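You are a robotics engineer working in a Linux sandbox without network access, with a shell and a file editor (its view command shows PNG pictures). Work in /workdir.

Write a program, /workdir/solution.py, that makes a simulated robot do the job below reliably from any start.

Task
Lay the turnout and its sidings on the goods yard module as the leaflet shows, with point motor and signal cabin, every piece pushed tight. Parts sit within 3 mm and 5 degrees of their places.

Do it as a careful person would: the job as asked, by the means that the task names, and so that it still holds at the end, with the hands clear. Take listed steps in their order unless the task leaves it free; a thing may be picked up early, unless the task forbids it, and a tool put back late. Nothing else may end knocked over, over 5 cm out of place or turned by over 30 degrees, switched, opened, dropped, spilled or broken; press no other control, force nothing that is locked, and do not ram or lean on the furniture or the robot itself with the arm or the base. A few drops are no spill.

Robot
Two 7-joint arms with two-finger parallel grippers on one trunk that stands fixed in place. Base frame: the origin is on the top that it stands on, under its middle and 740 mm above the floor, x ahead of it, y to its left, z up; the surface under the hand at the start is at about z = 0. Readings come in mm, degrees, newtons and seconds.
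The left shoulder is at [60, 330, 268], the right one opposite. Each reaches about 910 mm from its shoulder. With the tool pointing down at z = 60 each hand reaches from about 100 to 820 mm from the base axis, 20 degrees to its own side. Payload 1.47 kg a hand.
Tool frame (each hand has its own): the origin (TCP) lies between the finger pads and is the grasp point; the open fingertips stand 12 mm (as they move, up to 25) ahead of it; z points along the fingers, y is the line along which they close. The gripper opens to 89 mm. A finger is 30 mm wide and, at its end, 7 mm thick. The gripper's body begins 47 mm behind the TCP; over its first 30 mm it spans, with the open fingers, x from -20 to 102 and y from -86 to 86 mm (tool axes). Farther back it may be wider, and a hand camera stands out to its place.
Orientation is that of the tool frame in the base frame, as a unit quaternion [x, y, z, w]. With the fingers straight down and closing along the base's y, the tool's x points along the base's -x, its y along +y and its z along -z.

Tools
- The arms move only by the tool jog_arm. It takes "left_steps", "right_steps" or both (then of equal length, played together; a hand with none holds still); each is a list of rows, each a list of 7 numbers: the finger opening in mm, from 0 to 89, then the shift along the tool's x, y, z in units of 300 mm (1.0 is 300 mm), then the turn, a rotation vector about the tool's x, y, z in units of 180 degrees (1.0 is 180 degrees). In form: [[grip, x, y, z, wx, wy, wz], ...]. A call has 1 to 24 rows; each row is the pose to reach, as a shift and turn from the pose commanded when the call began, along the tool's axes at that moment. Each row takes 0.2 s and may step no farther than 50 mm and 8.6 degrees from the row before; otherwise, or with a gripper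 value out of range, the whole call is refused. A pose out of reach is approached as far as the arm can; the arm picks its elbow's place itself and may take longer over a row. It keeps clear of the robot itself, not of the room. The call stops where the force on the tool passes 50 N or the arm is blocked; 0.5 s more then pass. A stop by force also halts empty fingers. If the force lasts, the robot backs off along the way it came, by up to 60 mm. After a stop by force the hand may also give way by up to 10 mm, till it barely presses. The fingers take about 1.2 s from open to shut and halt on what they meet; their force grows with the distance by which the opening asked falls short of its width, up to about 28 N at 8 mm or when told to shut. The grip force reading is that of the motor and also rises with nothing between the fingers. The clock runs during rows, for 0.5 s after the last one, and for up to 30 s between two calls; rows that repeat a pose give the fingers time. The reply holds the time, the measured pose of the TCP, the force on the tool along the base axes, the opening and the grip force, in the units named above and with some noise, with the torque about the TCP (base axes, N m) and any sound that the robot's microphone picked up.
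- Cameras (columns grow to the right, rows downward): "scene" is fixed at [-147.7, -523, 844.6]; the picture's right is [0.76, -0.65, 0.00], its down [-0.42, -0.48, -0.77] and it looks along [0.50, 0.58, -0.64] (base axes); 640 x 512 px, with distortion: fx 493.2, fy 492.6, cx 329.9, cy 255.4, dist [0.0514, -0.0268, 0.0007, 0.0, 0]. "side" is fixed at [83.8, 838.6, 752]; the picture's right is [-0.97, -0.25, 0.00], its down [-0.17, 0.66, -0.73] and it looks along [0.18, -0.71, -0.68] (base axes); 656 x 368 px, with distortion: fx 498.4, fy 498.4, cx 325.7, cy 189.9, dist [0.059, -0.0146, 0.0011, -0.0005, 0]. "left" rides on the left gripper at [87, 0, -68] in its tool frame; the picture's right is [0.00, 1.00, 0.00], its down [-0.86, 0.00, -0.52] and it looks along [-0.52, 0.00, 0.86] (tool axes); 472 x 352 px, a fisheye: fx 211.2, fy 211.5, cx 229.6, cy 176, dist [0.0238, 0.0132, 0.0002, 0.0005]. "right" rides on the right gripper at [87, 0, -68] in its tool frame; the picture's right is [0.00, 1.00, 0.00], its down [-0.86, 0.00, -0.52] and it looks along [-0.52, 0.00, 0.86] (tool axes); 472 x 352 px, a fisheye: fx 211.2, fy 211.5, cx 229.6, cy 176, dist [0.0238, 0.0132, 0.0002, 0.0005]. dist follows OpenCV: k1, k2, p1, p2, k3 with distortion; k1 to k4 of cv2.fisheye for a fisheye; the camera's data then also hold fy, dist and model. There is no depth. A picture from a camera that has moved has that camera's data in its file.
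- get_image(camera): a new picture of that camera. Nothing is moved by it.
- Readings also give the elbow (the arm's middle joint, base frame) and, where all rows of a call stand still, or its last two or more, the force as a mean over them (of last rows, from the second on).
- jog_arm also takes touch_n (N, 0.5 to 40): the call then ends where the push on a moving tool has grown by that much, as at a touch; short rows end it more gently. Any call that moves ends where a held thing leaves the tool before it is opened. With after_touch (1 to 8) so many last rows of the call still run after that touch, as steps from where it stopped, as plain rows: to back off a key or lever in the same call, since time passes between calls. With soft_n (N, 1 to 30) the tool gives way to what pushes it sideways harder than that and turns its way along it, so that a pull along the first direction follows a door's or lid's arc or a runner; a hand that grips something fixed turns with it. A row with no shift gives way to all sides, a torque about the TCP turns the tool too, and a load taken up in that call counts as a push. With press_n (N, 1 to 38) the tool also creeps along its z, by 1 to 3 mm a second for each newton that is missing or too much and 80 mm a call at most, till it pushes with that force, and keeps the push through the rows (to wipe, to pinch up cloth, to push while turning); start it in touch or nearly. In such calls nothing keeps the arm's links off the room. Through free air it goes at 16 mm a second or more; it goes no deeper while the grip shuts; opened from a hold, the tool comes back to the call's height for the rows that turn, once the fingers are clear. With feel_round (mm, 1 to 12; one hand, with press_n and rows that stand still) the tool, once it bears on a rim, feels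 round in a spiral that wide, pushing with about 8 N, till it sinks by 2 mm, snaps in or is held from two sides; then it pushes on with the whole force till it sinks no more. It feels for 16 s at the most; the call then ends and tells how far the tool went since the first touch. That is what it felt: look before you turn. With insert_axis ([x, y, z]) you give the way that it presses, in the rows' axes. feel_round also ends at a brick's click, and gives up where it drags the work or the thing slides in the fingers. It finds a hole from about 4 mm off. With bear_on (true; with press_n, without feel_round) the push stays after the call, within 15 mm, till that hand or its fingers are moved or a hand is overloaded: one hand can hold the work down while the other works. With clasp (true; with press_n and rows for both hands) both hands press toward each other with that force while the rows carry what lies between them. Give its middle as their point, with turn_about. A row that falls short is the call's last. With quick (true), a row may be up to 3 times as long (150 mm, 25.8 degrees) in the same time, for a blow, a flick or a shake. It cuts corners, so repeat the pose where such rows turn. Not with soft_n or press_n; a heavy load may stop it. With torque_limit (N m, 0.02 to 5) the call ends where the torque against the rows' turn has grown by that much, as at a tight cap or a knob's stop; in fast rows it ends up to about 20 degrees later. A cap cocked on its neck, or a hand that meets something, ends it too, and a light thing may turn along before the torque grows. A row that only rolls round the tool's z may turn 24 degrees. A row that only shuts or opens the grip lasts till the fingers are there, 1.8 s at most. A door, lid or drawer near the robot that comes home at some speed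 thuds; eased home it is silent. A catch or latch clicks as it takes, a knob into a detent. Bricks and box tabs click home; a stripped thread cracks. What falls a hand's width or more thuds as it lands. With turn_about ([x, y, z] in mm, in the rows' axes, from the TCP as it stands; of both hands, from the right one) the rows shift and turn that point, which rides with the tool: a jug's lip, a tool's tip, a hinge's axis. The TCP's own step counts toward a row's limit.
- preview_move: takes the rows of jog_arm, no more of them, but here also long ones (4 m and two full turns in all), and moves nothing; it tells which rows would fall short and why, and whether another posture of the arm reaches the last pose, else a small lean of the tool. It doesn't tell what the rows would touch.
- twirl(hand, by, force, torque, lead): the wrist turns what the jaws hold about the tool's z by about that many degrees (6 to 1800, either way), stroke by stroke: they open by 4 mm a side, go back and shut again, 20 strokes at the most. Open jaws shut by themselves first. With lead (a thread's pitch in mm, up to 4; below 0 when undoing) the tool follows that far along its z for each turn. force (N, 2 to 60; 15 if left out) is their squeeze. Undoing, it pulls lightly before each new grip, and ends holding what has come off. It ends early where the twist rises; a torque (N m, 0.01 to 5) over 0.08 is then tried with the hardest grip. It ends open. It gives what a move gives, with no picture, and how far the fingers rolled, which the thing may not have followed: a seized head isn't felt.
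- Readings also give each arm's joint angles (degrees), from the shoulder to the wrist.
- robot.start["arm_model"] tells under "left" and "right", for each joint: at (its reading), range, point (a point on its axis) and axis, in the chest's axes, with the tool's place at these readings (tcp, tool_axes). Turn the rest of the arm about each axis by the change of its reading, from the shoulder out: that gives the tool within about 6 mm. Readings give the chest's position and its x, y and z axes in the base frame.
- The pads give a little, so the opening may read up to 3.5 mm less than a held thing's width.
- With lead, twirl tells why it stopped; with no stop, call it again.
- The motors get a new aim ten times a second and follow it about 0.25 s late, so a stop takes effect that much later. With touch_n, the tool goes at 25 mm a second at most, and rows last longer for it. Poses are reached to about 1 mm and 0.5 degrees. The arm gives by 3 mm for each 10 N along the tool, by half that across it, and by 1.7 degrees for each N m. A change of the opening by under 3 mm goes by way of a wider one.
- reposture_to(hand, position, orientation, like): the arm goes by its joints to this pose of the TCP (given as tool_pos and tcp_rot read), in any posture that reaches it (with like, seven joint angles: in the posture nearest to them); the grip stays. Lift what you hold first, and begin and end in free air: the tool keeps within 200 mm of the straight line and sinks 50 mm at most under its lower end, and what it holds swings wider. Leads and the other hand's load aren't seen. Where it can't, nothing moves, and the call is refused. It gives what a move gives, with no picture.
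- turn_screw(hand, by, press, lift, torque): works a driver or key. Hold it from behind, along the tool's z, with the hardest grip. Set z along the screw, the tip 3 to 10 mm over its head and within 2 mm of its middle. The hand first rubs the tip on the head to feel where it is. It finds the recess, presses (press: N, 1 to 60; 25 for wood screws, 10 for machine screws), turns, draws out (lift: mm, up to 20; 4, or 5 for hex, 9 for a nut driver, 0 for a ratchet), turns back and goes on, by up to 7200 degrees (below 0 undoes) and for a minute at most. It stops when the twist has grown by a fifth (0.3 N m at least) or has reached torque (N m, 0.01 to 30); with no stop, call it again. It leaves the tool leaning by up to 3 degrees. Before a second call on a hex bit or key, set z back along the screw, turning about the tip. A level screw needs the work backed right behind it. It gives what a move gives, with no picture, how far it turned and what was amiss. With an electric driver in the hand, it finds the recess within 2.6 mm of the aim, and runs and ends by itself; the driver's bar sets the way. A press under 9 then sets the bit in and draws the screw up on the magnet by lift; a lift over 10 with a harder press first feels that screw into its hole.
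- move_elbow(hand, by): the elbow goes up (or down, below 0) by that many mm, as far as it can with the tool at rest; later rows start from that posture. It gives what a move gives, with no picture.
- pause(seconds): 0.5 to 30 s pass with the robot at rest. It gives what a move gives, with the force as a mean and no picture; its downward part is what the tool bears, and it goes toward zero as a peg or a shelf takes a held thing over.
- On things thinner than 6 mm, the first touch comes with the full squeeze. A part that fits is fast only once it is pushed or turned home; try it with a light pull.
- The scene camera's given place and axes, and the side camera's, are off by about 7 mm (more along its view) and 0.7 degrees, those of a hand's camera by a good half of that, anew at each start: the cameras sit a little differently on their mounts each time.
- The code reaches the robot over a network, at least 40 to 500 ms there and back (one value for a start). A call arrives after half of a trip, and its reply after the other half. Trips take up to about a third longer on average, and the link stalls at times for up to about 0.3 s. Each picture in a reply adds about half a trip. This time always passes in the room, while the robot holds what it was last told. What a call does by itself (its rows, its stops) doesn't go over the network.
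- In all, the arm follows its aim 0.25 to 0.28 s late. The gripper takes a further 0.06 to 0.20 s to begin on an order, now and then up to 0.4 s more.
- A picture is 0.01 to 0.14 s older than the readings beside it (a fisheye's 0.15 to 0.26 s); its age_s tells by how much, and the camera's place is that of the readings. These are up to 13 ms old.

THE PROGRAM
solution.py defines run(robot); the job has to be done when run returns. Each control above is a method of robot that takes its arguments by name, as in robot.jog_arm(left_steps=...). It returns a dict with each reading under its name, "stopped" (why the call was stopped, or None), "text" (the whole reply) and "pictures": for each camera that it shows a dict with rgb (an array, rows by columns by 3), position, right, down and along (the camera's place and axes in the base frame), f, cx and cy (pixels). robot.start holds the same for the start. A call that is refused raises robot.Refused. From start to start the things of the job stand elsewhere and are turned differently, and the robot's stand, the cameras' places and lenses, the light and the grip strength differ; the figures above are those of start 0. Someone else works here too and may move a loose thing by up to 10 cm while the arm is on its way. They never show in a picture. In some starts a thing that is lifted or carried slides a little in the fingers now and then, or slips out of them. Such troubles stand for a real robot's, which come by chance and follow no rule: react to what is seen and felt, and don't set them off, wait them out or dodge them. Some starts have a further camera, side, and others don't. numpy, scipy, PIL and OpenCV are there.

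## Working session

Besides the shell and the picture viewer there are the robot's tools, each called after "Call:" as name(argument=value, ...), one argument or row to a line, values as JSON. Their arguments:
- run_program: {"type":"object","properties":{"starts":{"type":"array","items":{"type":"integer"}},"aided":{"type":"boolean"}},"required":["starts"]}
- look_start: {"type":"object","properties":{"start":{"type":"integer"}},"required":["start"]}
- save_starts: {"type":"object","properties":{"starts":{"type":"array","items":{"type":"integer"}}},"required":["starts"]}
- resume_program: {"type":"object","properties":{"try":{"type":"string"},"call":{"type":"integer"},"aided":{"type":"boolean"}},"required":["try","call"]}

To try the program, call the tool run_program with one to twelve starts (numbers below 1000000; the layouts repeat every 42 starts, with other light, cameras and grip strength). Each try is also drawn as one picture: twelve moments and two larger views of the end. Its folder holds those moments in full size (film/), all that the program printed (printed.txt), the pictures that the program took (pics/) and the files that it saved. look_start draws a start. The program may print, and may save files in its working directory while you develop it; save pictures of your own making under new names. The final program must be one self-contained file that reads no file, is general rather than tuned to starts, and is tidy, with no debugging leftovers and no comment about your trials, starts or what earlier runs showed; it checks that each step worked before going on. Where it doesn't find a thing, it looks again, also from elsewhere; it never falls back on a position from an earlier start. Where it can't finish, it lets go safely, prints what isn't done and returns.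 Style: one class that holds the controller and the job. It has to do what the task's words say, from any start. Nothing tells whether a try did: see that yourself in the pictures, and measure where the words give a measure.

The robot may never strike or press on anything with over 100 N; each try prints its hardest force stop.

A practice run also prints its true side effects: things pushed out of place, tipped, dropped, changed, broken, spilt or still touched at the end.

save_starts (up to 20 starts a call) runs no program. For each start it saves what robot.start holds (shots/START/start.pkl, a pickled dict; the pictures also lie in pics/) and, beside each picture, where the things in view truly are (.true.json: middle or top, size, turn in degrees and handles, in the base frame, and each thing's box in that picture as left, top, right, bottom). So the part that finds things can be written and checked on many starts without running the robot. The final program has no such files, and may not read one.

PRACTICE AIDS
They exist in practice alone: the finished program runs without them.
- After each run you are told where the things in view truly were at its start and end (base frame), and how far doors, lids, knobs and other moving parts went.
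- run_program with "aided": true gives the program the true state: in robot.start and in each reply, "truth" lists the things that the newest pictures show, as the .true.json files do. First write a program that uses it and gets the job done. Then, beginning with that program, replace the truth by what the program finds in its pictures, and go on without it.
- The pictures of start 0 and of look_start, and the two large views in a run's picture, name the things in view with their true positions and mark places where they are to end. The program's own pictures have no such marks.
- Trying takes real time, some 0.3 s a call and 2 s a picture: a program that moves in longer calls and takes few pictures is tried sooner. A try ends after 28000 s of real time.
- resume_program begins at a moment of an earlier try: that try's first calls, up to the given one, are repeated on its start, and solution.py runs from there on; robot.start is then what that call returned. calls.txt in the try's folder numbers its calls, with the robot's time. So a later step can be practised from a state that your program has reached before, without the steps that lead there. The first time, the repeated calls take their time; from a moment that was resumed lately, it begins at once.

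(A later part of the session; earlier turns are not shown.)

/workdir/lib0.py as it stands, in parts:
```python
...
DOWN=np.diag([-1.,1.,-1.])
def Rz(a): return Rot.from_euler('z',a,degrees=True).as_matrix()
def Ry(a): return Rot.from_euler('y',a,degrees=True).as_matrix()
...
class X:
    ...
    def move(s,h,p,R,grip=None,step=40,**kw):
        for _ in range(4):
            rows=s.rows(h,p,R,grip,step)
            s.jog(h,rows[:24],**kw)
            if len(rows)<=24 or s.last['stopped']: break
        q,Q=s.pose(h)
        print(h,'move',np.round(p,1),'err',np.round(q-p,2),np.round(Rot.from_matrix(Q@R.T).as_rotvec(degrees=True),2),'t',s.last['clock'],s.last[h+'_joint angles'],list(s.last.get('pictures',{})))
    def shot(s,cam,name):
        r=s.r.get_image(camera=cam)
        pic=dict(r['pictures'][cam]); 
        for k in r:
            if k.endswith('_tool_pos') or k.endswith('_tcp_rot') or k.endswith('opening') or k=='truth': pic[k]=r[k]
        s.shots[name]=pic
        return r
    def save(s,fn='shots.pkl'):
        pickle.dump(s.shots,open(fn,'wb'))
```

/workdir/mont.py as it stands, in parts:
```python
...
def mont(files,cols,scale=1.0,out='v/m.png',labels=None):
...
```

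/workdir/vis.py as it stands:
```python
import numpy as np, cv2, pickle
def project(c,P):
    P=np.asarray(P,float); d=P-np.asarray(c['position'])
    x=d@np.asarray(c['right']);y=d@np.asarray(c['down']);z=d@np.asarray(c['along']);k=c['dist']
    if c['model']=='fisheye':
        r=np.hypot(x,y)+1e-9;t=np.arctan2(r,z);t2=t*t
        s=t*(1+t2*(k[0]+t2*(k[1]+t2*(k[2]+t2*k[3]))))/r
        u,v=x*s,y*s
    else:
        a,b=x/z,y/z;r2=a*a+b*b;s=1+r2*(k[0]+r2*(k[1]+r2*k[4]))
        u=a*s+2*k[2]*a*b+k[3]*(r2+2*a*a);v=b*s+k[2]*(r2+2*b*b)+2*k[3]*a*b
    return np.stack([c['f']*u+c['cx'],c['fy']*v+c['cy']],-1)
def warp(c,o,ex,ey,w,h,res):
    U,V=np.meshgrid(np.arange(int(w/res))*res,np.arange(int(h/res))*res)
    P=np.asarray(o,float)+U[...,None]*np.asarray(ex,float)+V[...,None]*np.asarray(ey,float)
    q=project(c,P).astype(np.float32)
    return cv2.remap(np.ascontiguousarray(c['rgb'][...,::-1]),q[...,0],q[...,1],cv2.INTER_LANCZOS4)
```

View /workdir/v/l0.png

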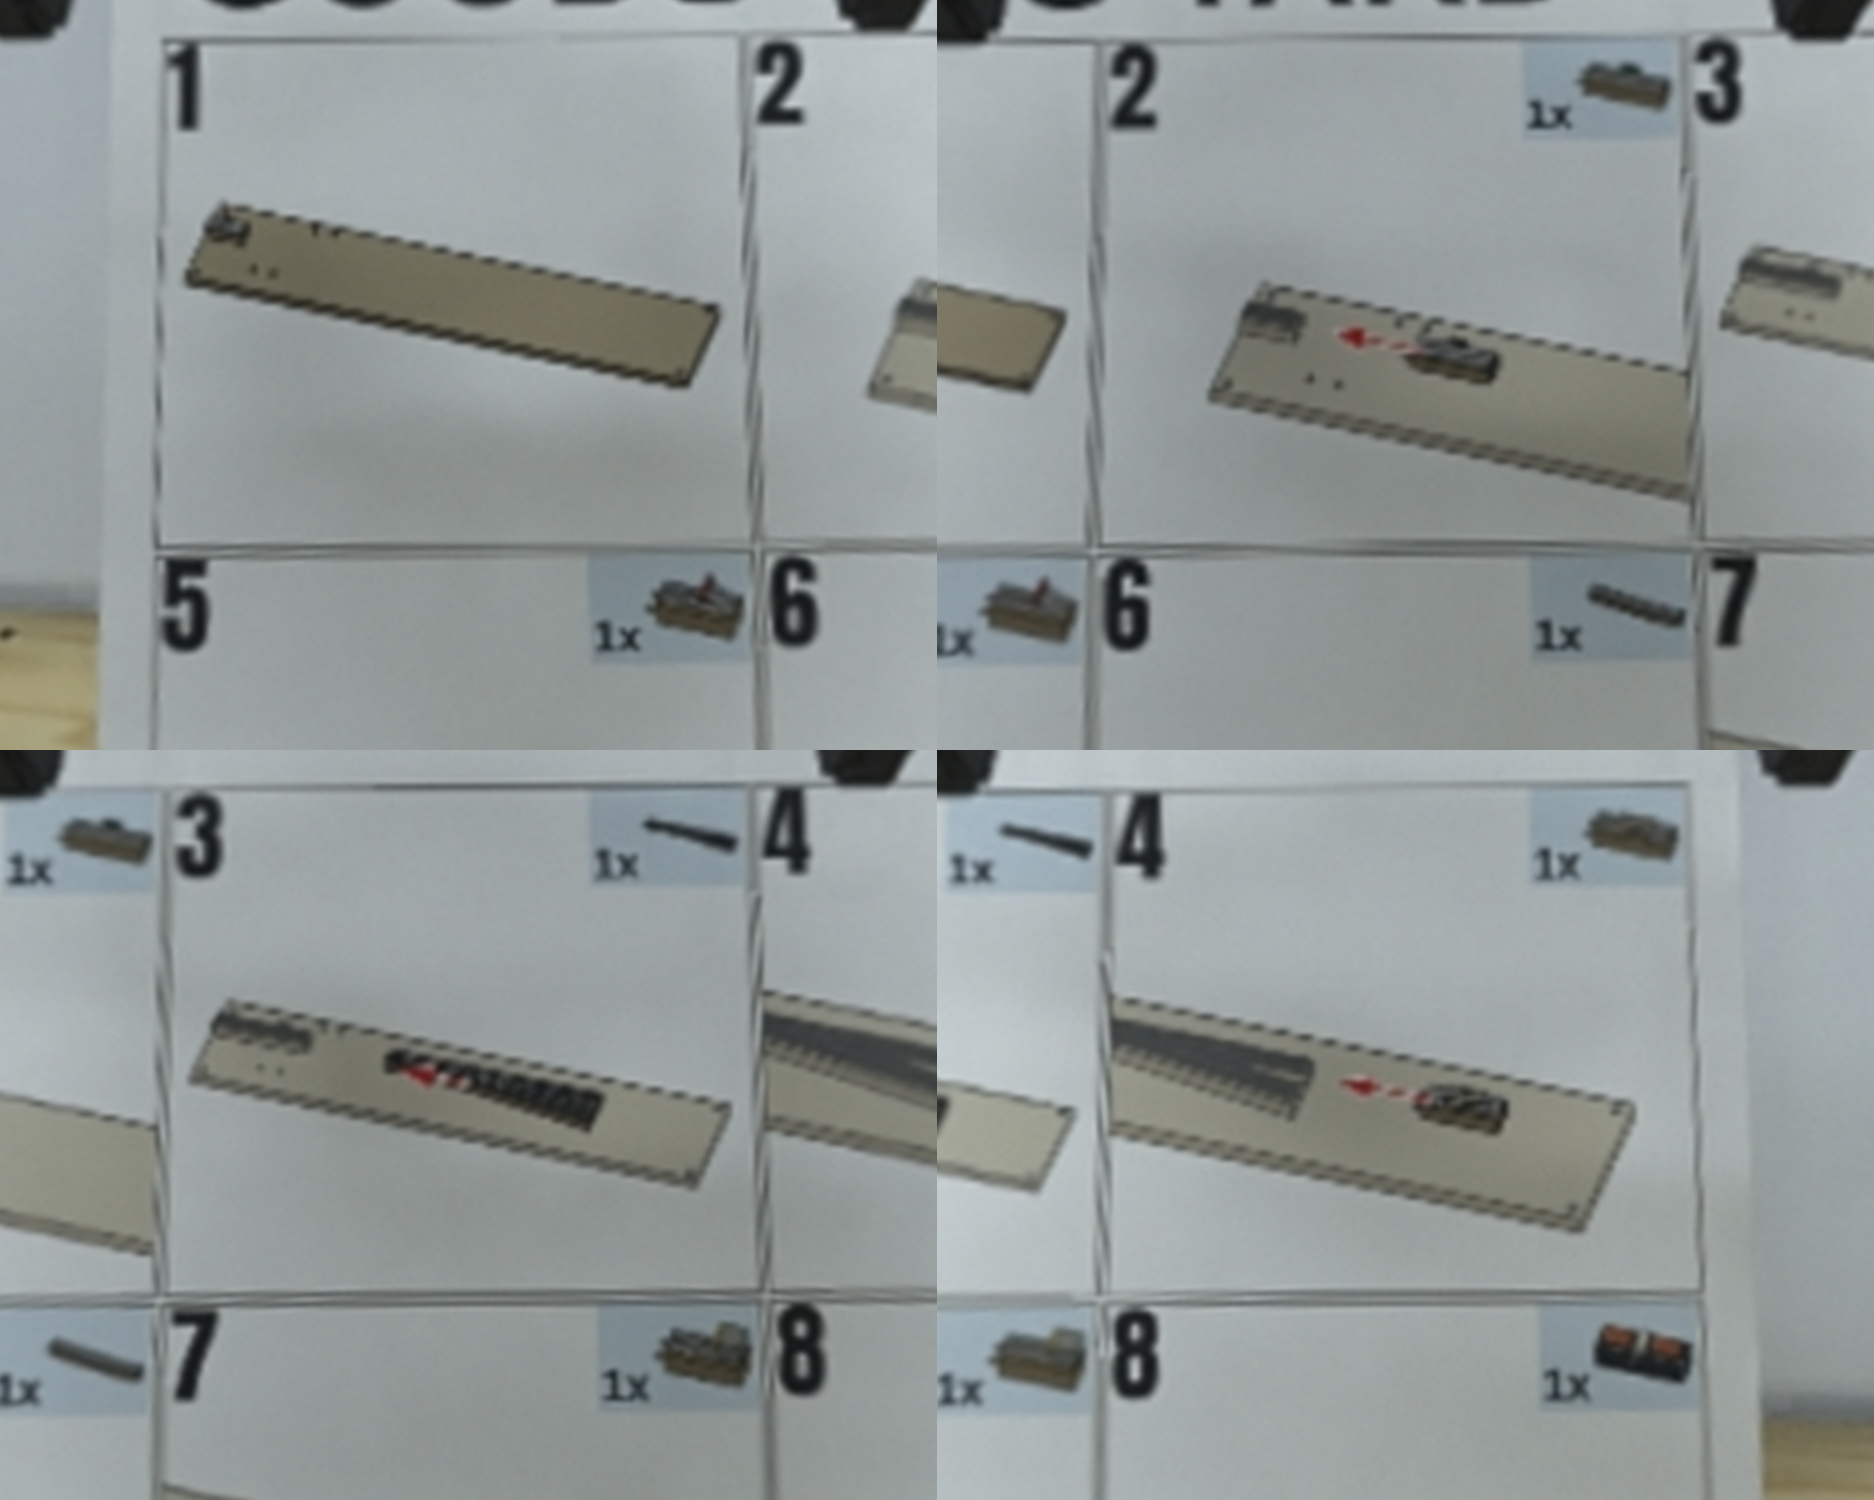

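View /workdir/v/l1.png

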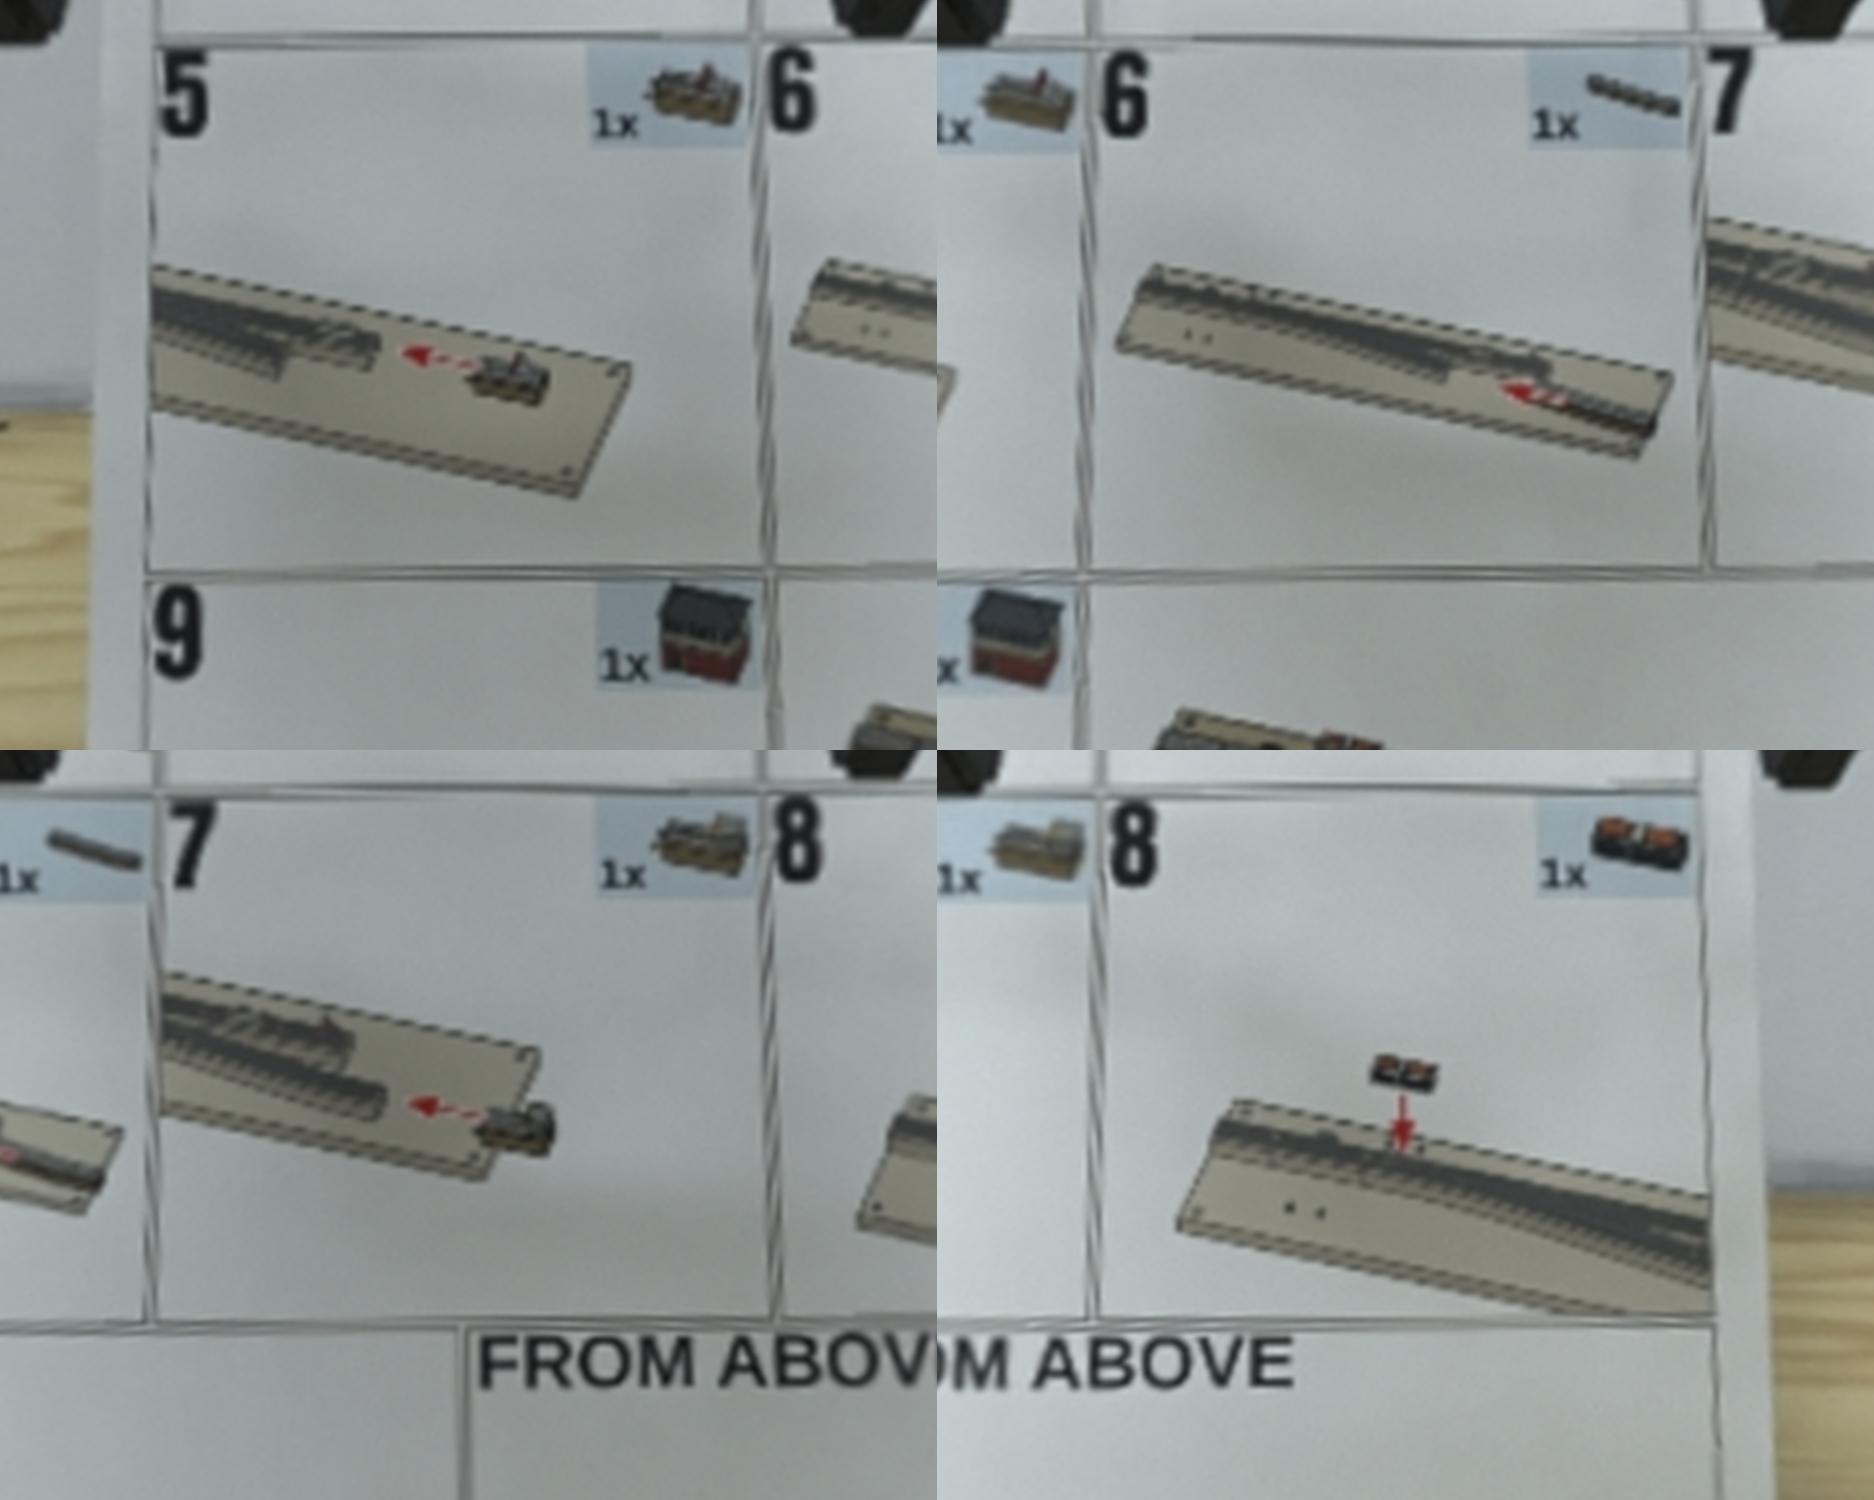

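View /workdir/v/l2.png

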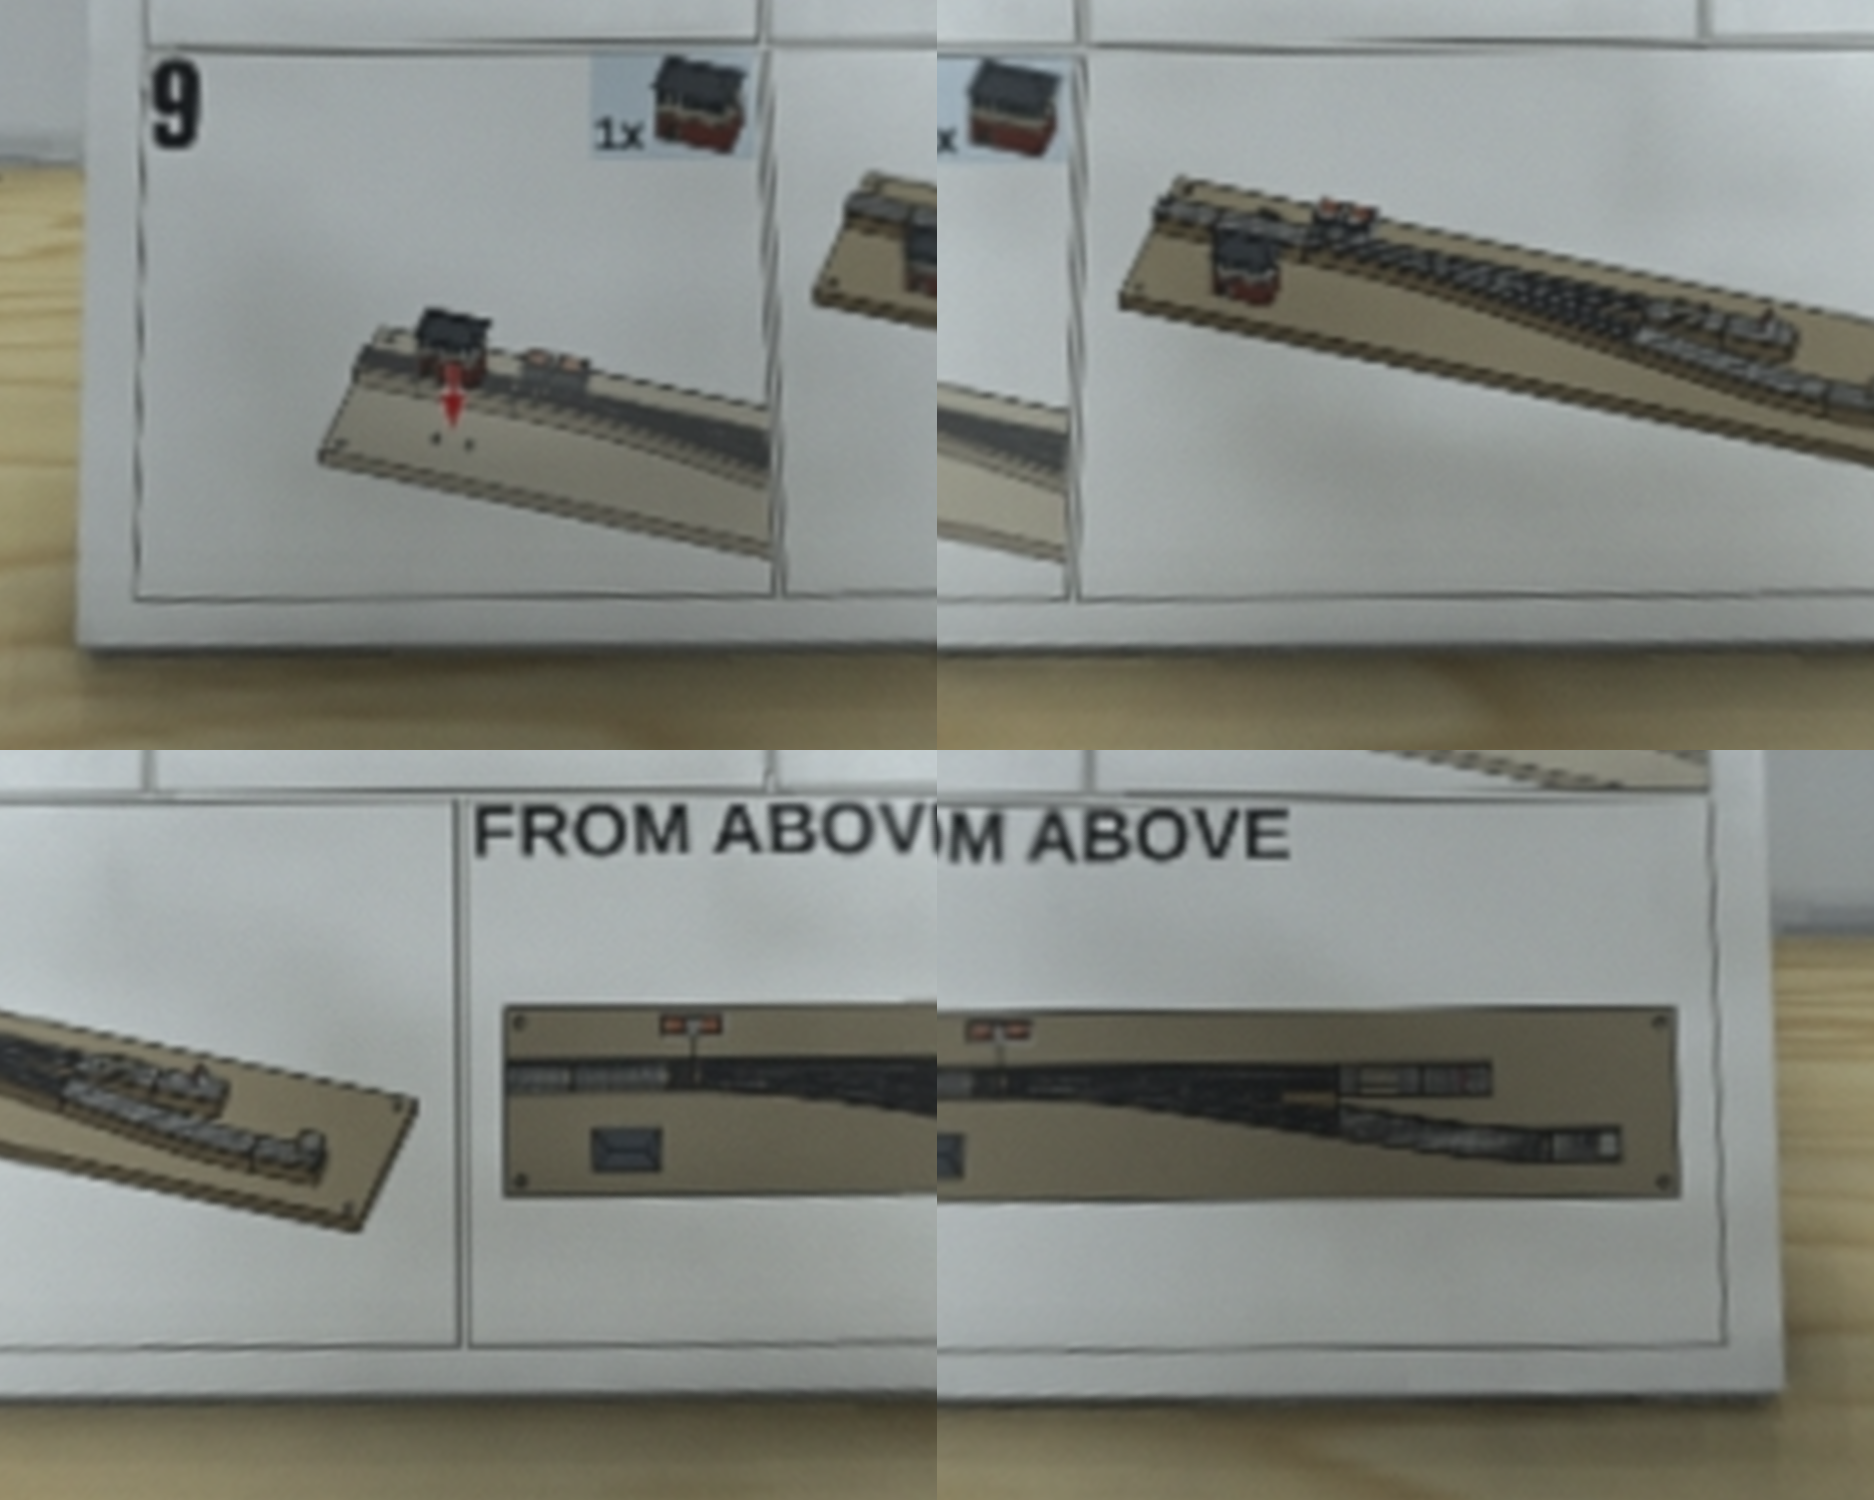

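```bash
cd /workdir; cat > exp2.py <<'E'
def run(robot):
    x=X(robot)
    T={t['name']:t for t in robot.start['truth']}
    x.move('right',[420,-250,337],DOWN)
    x.move('left',[350,600,250],DOWN)
    def look(name,tgt,yaw,tilt,dist):
        R=Rz(yaw)@Ry(tilt)@DOWN
        ray=R@np.array([-0.25,0,0.97])
        cam=np.array(tgt,float)-ray*dist
        p=cam-R@np.array([87,0,-68.])
        print(name,p)
        x.move('left',p,R,grip=89); x.shot('left',name)
    for y in (520,420,320,220,120,20,-60):
        x.move('left',[470,y,130],DOWN); x.shot('left',f'board{y}')
    for y in (20,120,220,320,420,520):
        x.move('left',[400,y,100],DOWN); x.shot('left',f'parts{y}')
    x.move('left',[470,520,60],DOWN); x.shot('left','stub')
    x.move('left',[470,520,60],Rz(45)@DOWN); x.shot('left','stub45')
    x.move('left',[470,520,60],Rz(90)@DOWN); x.shot('left','stub90')
    x.move('left',[460,500,50],Rz(90)@Ry(-35)@DOWN); x.shot('left','stub90t')
    x.move('left',[460,500,90],Rz(90)@DOWN)
    x.move('left',[335,270,70],Rz(90)@Ry(-35)@DOWN); x.shot('left','turnend')
    x.move('left',[335,270,110],DOWN)
    x.move('left',[335,470,100],Rz(-80)@DOWN)
    x.move('left',[335,470,60],Rz(-80)@Ry(-35)@DOWN); x.shot('left','turnpin')
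    x.move('left',[335,470,110],DOWN)
    x.move('left',[320,470,70],DOWN); x.shot('left','feeder')
    x.move('left',[300,420,80],DOWN); x.shot('left','motor')
    x.move('left',[300,280,70],DOWN); x.shot('left','cross')
    x.move('left',[300,170,70],DOWN); x.shot('left','red')
    x.move('left',[380,120,60],DOWN); x.shot('left','curve')
    x.move('left',[360,-30,90],DOWN); x.shot('left','conc')
    x.move('left',[360,0,200],DOWN)
    x.save()
E
cat lib0.py exp2.py > solution.py
```

```text
(no output)
```

Call:
run_program(
  starts=[1],
  aided=true,
)

```text
start 1: the program ran to its end; ended at 68 s after 57 calls; force stops 0; side effects: none; picture: runs/005_start1/film.png
truly, at the start (base frame, mm): feeder track section middle [259.0, 499.0, 10.0], turned -16.0 degrees; turnout section middle [335.0, 371.0, 9.0], turned -3.0 degrees; level crossing section middle [239.0, 275.0, 9.0], turned 29.0 degrees; red buffer stop middle [238.0, 174.0, 13.0], turned 4.0 degrees; curved track section middle [330.0, 123.0, 9.0], turned 11.0 degrees; concrete buffer stop middle [312.0, -29.0, 14.0], turned -29.0 degrees; point motor middle [244.0, 407.0, 9.0], turned -67.0 degrees; signal cabin middle [176.0, 435.0, 23.0], turned 32.0 degrees; pier footing middle [365.0, -112.0, 11.0], turned -91.0 degrees; grey cleaning caddy middle [187.0, 715.0, 12.0], turned -90.0 degrees; stone abutment middle [250.0, -114.0, 31.0], turned 94.0 degrees; pier footing middle [365.0, -174.0, 11.0], turned -91.0 degrees; goods yard leaflet middle [659.0, 191.0, 133.0], turned -87.0 degrees; girder span middle [297.0, -165.0, 8.0], turned -92.0 degrees; pier footing middle [365.0, -236.0, 11.0], turned -93.0 degrees
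truly, at the end (base frame, mm): feeder track section middle [259.0, 499.0, 10.0], turned -16.0 degrees; turnout section middle [335.0, 371.0, 9.0], turned -3.0 degrees; level crossing section middle [239.0, 275.0, 9.0], turned 29.0 degrees; red buffer stop middle [238.0, 174.0, 13.0], turned 4.0 degrees; curved track section middle [330.0, 123.0, 9.0], turned 11.0 degrees; concrete buffer stop middle [312.0, -29.0, 14.0], turned -29.0 degrees; point motor middle [244.0, 407.0, 9.0], turned -67.0 degrees; signal cabin middle [176.0, 435.0, 23.0], turned 32.0 degrees; pier footing middle [365.0, -112.0, 11.0], turned -91.0 degrees; stone abutment middle [250.0, -114.0, 31.0], turned 94.0 degrees; pier footing middle [365.0, -174.0, 11.0], turned -91.0 degrees; girder span middle [297.0, -165.0, 8.0], turned -92.0 degrees; pier footing middle [365.0, -236.0, 11.0], turned -93.0 degrees; goods yard leaflet middle [659.0, 191.0, 133.0], turned -87.0 degrees; pier cap middle [365.0, -299.0, 9.0], turned -87.0 degrees; girder span middle [297.0, -293.0, 8.0], turned -92.0 degrees
.6, 107.9, 173.3] []
left move [400 320 100] err [  34.4 -304.7   15.1] [-0.23  0.   -0.11] t 27.1 [-74.6, -98.2, 71.4, 115.1, 89.9, 110.3, 171.5] []
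left move [400 420 100] err [  34.5 -404.6   15.1] [-0.23  0.   -0.11] t 28.6 [-74.6, -98.2, 71.4, 115.1, 89.9, 110.3, 171.5] []
left move [400 520 100] err [  34.5 -504.6   15.1] [-0.23  0.   -0.11] t 30.1 [-74.6, -98.2, 71.4, 115.1, 89.9, 110.3, 171.5] []
left move [470 520  60] err [-0.4  0.4  0.7] [0.11 0.34 0.11] t 33.9 [-130.0, -92.5, 82.9, 124.9, 87.7, 97.3, 105.2] []
left move [470 520  60] err [ 0.1 -0.1  0.5] [0.11 0.04 0.03] t 36.3 [-129.9, -93.0, 82.7, 125.2, 88.2, 97.6, 150.1] []
left move [470 520  60] err [0.  0.1 0.3] [ -0.    -0.33 -19.7 ] t 38.5 [-129.8, -92.9, 82.8, 125.4, 88.5, 97.4, 175.2] []
left move [460 500  50] err [ 9.8 20.2 10.3] [-34.65   5.7  -19.18] t 39.9 [-129.8, -92.9, 82.8, 125.5, 88.5, 97.4, 175.1] []
left move [460 500  90] err [  9.8  20.2 -29.7] [ -0.    -0.33 -19.7 ] t 41.4 [-129.8, -92.9, 82.8, 125.5, 88.5, 97.4, 175.1] []
left move [335 270  70] err [134.4 248.   -9.8] [-34.65   5.7  -19.18] t 42.4 [-129.5, -94.0, 82.3, 125.7, 89.1, 98.4, 175.3] []
left move [335 270 110] err [12.8 24.7 -5.7] [ 0.34 -0.11  6.88] t 45.6 [-74.7, -98.0, 71.4, 154.6, 76.2, 104.8, 137.1] []
left move [335 470 100] err [-0.8  0.9 -0.5] [-0.32 -0.03  0.14] t 48.9 [-106.1, -76.9, 74.4, 152.6, 70.3, 85.7, 20.5] []
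left move [335 470  60] err [-0.2 -0.7 -0.4] [-0.3   0.23 -0.3 ] t 50.7 [-142.0, -54.9, 91.7, 140.4, 68.8, 97.8, 3.2] []
left move [335 470 110] err [0.2 0.3 0.4] [ 0.46 -0.11  0.57] t 54.3 [-108.0, -85.3, 72.2, 151.7, 72.1, 93.7, 99.5] []
left move [320 470  70] err [-0.8  0.5  1. ] [ 0.11  0.11 -0.23] t 55.5 [-106.4, -86.0, 79.3, 155.9, 78.5, 90.7, 97.0] []
left move [300 420  80] err [ 0.3 -0.2 -0.3] [ 0.   -0.11 -0.11] t 58.0 [-78.0, -54.9, 66.6, 165.4, 58.6, 61.6, 117.2] []
left move [300 280  70] err [-0.4 -1.   1.4] [ 0.11  0.   -0.11] t 60.7 [-31.9, -41.6, 54.9, 169.7, 46.7, 48.1, 159.3] []
left move [300 170  70] err [ 1.2  0.  -0.8] [-0.11  0.11  0.  ] t 62.7 [-30.7, -42.8, 72.1, 160.2, 55.6, 51.7, 173.4] []
left move [380 120  60] err [1.2 1.8 0.4] [-0.23  0.11  0.  ] t 64.7 [-59.2, -43.3, 93.2, 141.9, 58.7, 53.5, 170.8] []
left move [360 -30  90] err [  9.5  78.7 -15.7] [ 0.   -0.11  0.23] t 66.3 [-55.2, -62.4, 90.1, 133.1, 69.2, 71.4, 175.4] []
left move [360   0 200] err [   9.5   48.7 -125.7] [-0.11 -0.11  0.23] t 67.9 [-55.2, -62.3, 90.1, 133.1, 69.2, 71.4, 175.4] []
```

```bash
cd /workdir; cat runs/005_start1/printed.txt; python3 - <<'E'
from vis import *; from mont import mont
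S=pickle.load(open('runs/005_start1/shots.pkl','rb'))
ks=['board520','board420','board320','board220','stub','stub45','stub90','turnpin','feeder','motor','cross','red']
mont([np.ascontiguousarray(S[k]['rgb'][...,::-1]) for k in ks],3,1.4,'v/m.png',ks)
E
```

```text
right move [ 420 -250  337] err [ 1.4 -0.2 -1. ] [0.   0.   0.11] t 3.2 [29.3, -21.8, -13.6, 120.1, -5.1, 81.2, -162.7] []
left move [350 600 250] err [-0.5  0.3 -0.7] [0. 0. 0.] t 6.6 [-72.3, -16.7, 26.6, 128.7, 8.1, 66.5, 130.1] []
left move [470 520 130] err [0.1 0.2 0.3] [0.   0.11 0.  ] t 8.4 [-63.9, 5.6, 39.5, 129.0, -5.0, 46.8, 158.9] []
left move [470 420 130] err [-1.  -0.4  0.9] [0. 0. 0.] t 11.0 [-56.5, -2.3, 44.1, 136.2, 2.3, 45.5, 166.0] []
left move [470 320 130] err [ 1.1  0.2 -0.2] [0.11 0.   0.11] t 12.9 [-63.2, -6.5, 64.3, 137.6, 8.1, 45.6, 175.3] []
left move [470 220 130] err [-0.1 -0.4 -0.1] [0.11 0.   0.  ] t 14.8 [-75.1, -19.6, 88.2, 133.9, 25.8, 49.8, 175.7] []
left move [470 120 130] err [-1.4  0.2 -0.1] [-0.34 -0.11 -0.23] t 16.8 [-75.4, -36.3, 95.4, 124.9, 43.5, 59.5, 175.5] []
left move [470  20 130] err [1.3 0.6 0.5] [ 0.46 -0.11  0.23] t 18.6 [-76.1, -66.9, 88.4, 109.4, 67.2, 83.8, 175.6] []
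left move [470 -60 130] err [ 0.5 46.7  0.1] [-0.11 -0.11 -0.23] t 20.3 [-81.3, -93.5, 71.7, 103.7, 89.2, 108.5, 175.3] []
left move [400  20 100] err [ 36.3 -17.2  15.7] [-0.23 -0.11 -0.11] t 21.9 [-74.2, -95.5, 72.9, 113.1, 88.7, 107.8, 173.3] []
left move [400 120 100] err [  36.5 -117.3   15.7] [-0.23  0.   -0.11] t 23.5 [-74.3, -95.5, 72.9, 112.9, 88.6, 107.9, 173.3] []
left move [400 220 100] err [  36.5 -217.3   15.7] [-0.23  0.   -0.11] t 24.9 [-74.3, -95.5, 72.9, 112.9, 88.6, 107.9, 173.3] []
left move [400 320 100] err [  34.4 -304.7   15.1] [-0.23  0.   -0.11] t 27.1 [-74.6, -98.2, 71.4, 115.1, 89.9, 110.3, 171.5] []
left move [400 420 100] err [  34.5 -404.6   15.1] [-0.23  0.   -0.11] t 28.6 [-74.6, -98.2, 71.4, 115.1, 89.9, 110.3, 171.5] []
left move [400 520 100] err [  34.5 -504.6   15.1] [-0.23  0.   -0.11] t 30.1 [-74.6, -98.2, 71.4, 115.1, 89.9, 110.3, 171.5] []
left move [470 520  60] err [-0.4  0.4  0.7] [0.11 0.34 0.11] t 33.9 [-130.0, -92.5, 82.9, 124.9, 87.7, 97.3, 105.2] []
left move [470 520  60] err [ 0.1 -0.1  0.5] [0.11 0.04 0.03] t 36.3 [-129.9, -93.0, 82.7, 125.2, 88.2, 97.6, 150.1] []
left move [470 520  60] err [0.  0.1 0.3] [ -0.    -0.33 -19.7 ] t 38.5 [-129.8, -92.9, 82.8, 125.4, 88.5, 97.4, 175.2] []
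left move [460 500  50] err [ 9.8 20.2 10.3] [-34.65   5.7  -19.18] t 39.9 [-129.8, -92.9, 82.8, 125.5, 88.5, 97.4, 175.1] []
left move [460 500  90] err [  9.8  20.2 -29.7] [ -0.    -0.33 -19.7 ] t 41.4 [-129.8, -92.9, 82.8, 125.5, 88.5, 97.4, 175.1] []
left move [335 270  70] err [134.4 248.   -9.8] [-34.65   5.7  -19.18] t 42.4 [-129.5, -94.0, 82.3, 125.7, 89.1, 98.4, 175.3] []
left move [335 270 110] err [12.8 24.7 -5.7] [ 0.34 -0.11  6.88] t 45.6 [-74.7, -98.0, 71.4, 154.6, 76.2, 104.8, 137.1] []
left move [335 470 100] err [-0.8  0.9 -0.5] [-0.32 -0.03  0.14] t 48.9 [-106.1, -76.9, 74.4, 152.6, 70.3, 85.7, 20.5] []
left move [335 470  60] err [-0.2 -0.7 -0.4] [-0.3   0.23 -0.3 ] t 50.7 [-142.0, -54.9, 91.7, 140.4, 68.8, 97.8, 3.2] []
left move [335 470 110] err [0.2 0.3 0.4] [ 0.46 -0.11  0.57] t 54.3 [-108.0, -85.3, 72.2, 151.7, 72.1, 93.7, 99.5] []
left move [320 470  70] err [-0.8  0.5  1. ] [ 0.11  0.11 -0.23] t 55.5 [-106.4, -86.0, 79.3, 155.9, 78.5, 90.7, 97.0] []
left move [300 420  80] err [ 0.3 -0.2 -0.3] [ 0.   -0.11 -0.11] t 58.0 [-78.0, -54.9, 66.6, 165.4, 58.6, 61.6, 117.2] []
left move [300 280  70] err [-0.4 -1.   1.4] [ 0.11  0.   -0.11] t 60.7 [-31.9, -41.6, 54.9, 169.7, 46.7, 48.1, 159.3] []
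left move [300 170  70] err [ 1.2  0.  -0.8] [-0.11  0.11  0.  ] t 62.7 [-30.7, -42.8, 72.1, 160.2, 55.6, 51.7, 173.4] []
left move [380 120  60] err [1.2 1.8 0.4] [-0.23  0.11  0.  ] t 64.7 [-59.2, -43.3, 93.2, 141.9, 58.7, 53.5, 170.8] []
left move [360 -30  90] err [  9.5  78.7 -15.7] [ 0.   -0.11  0.23] t 66.3 [-55.2, -62.4, 90.1, 133.1, 69.2, 71.4, 175.4] []
left move [360   0 200] err [   9.5   48.7 -125.7] [-0.11 -0.11  0.23] t 67.9 [-55.2, -62.3, 90.1, 133.1, 69.2, 71.4, 175.4] []
```

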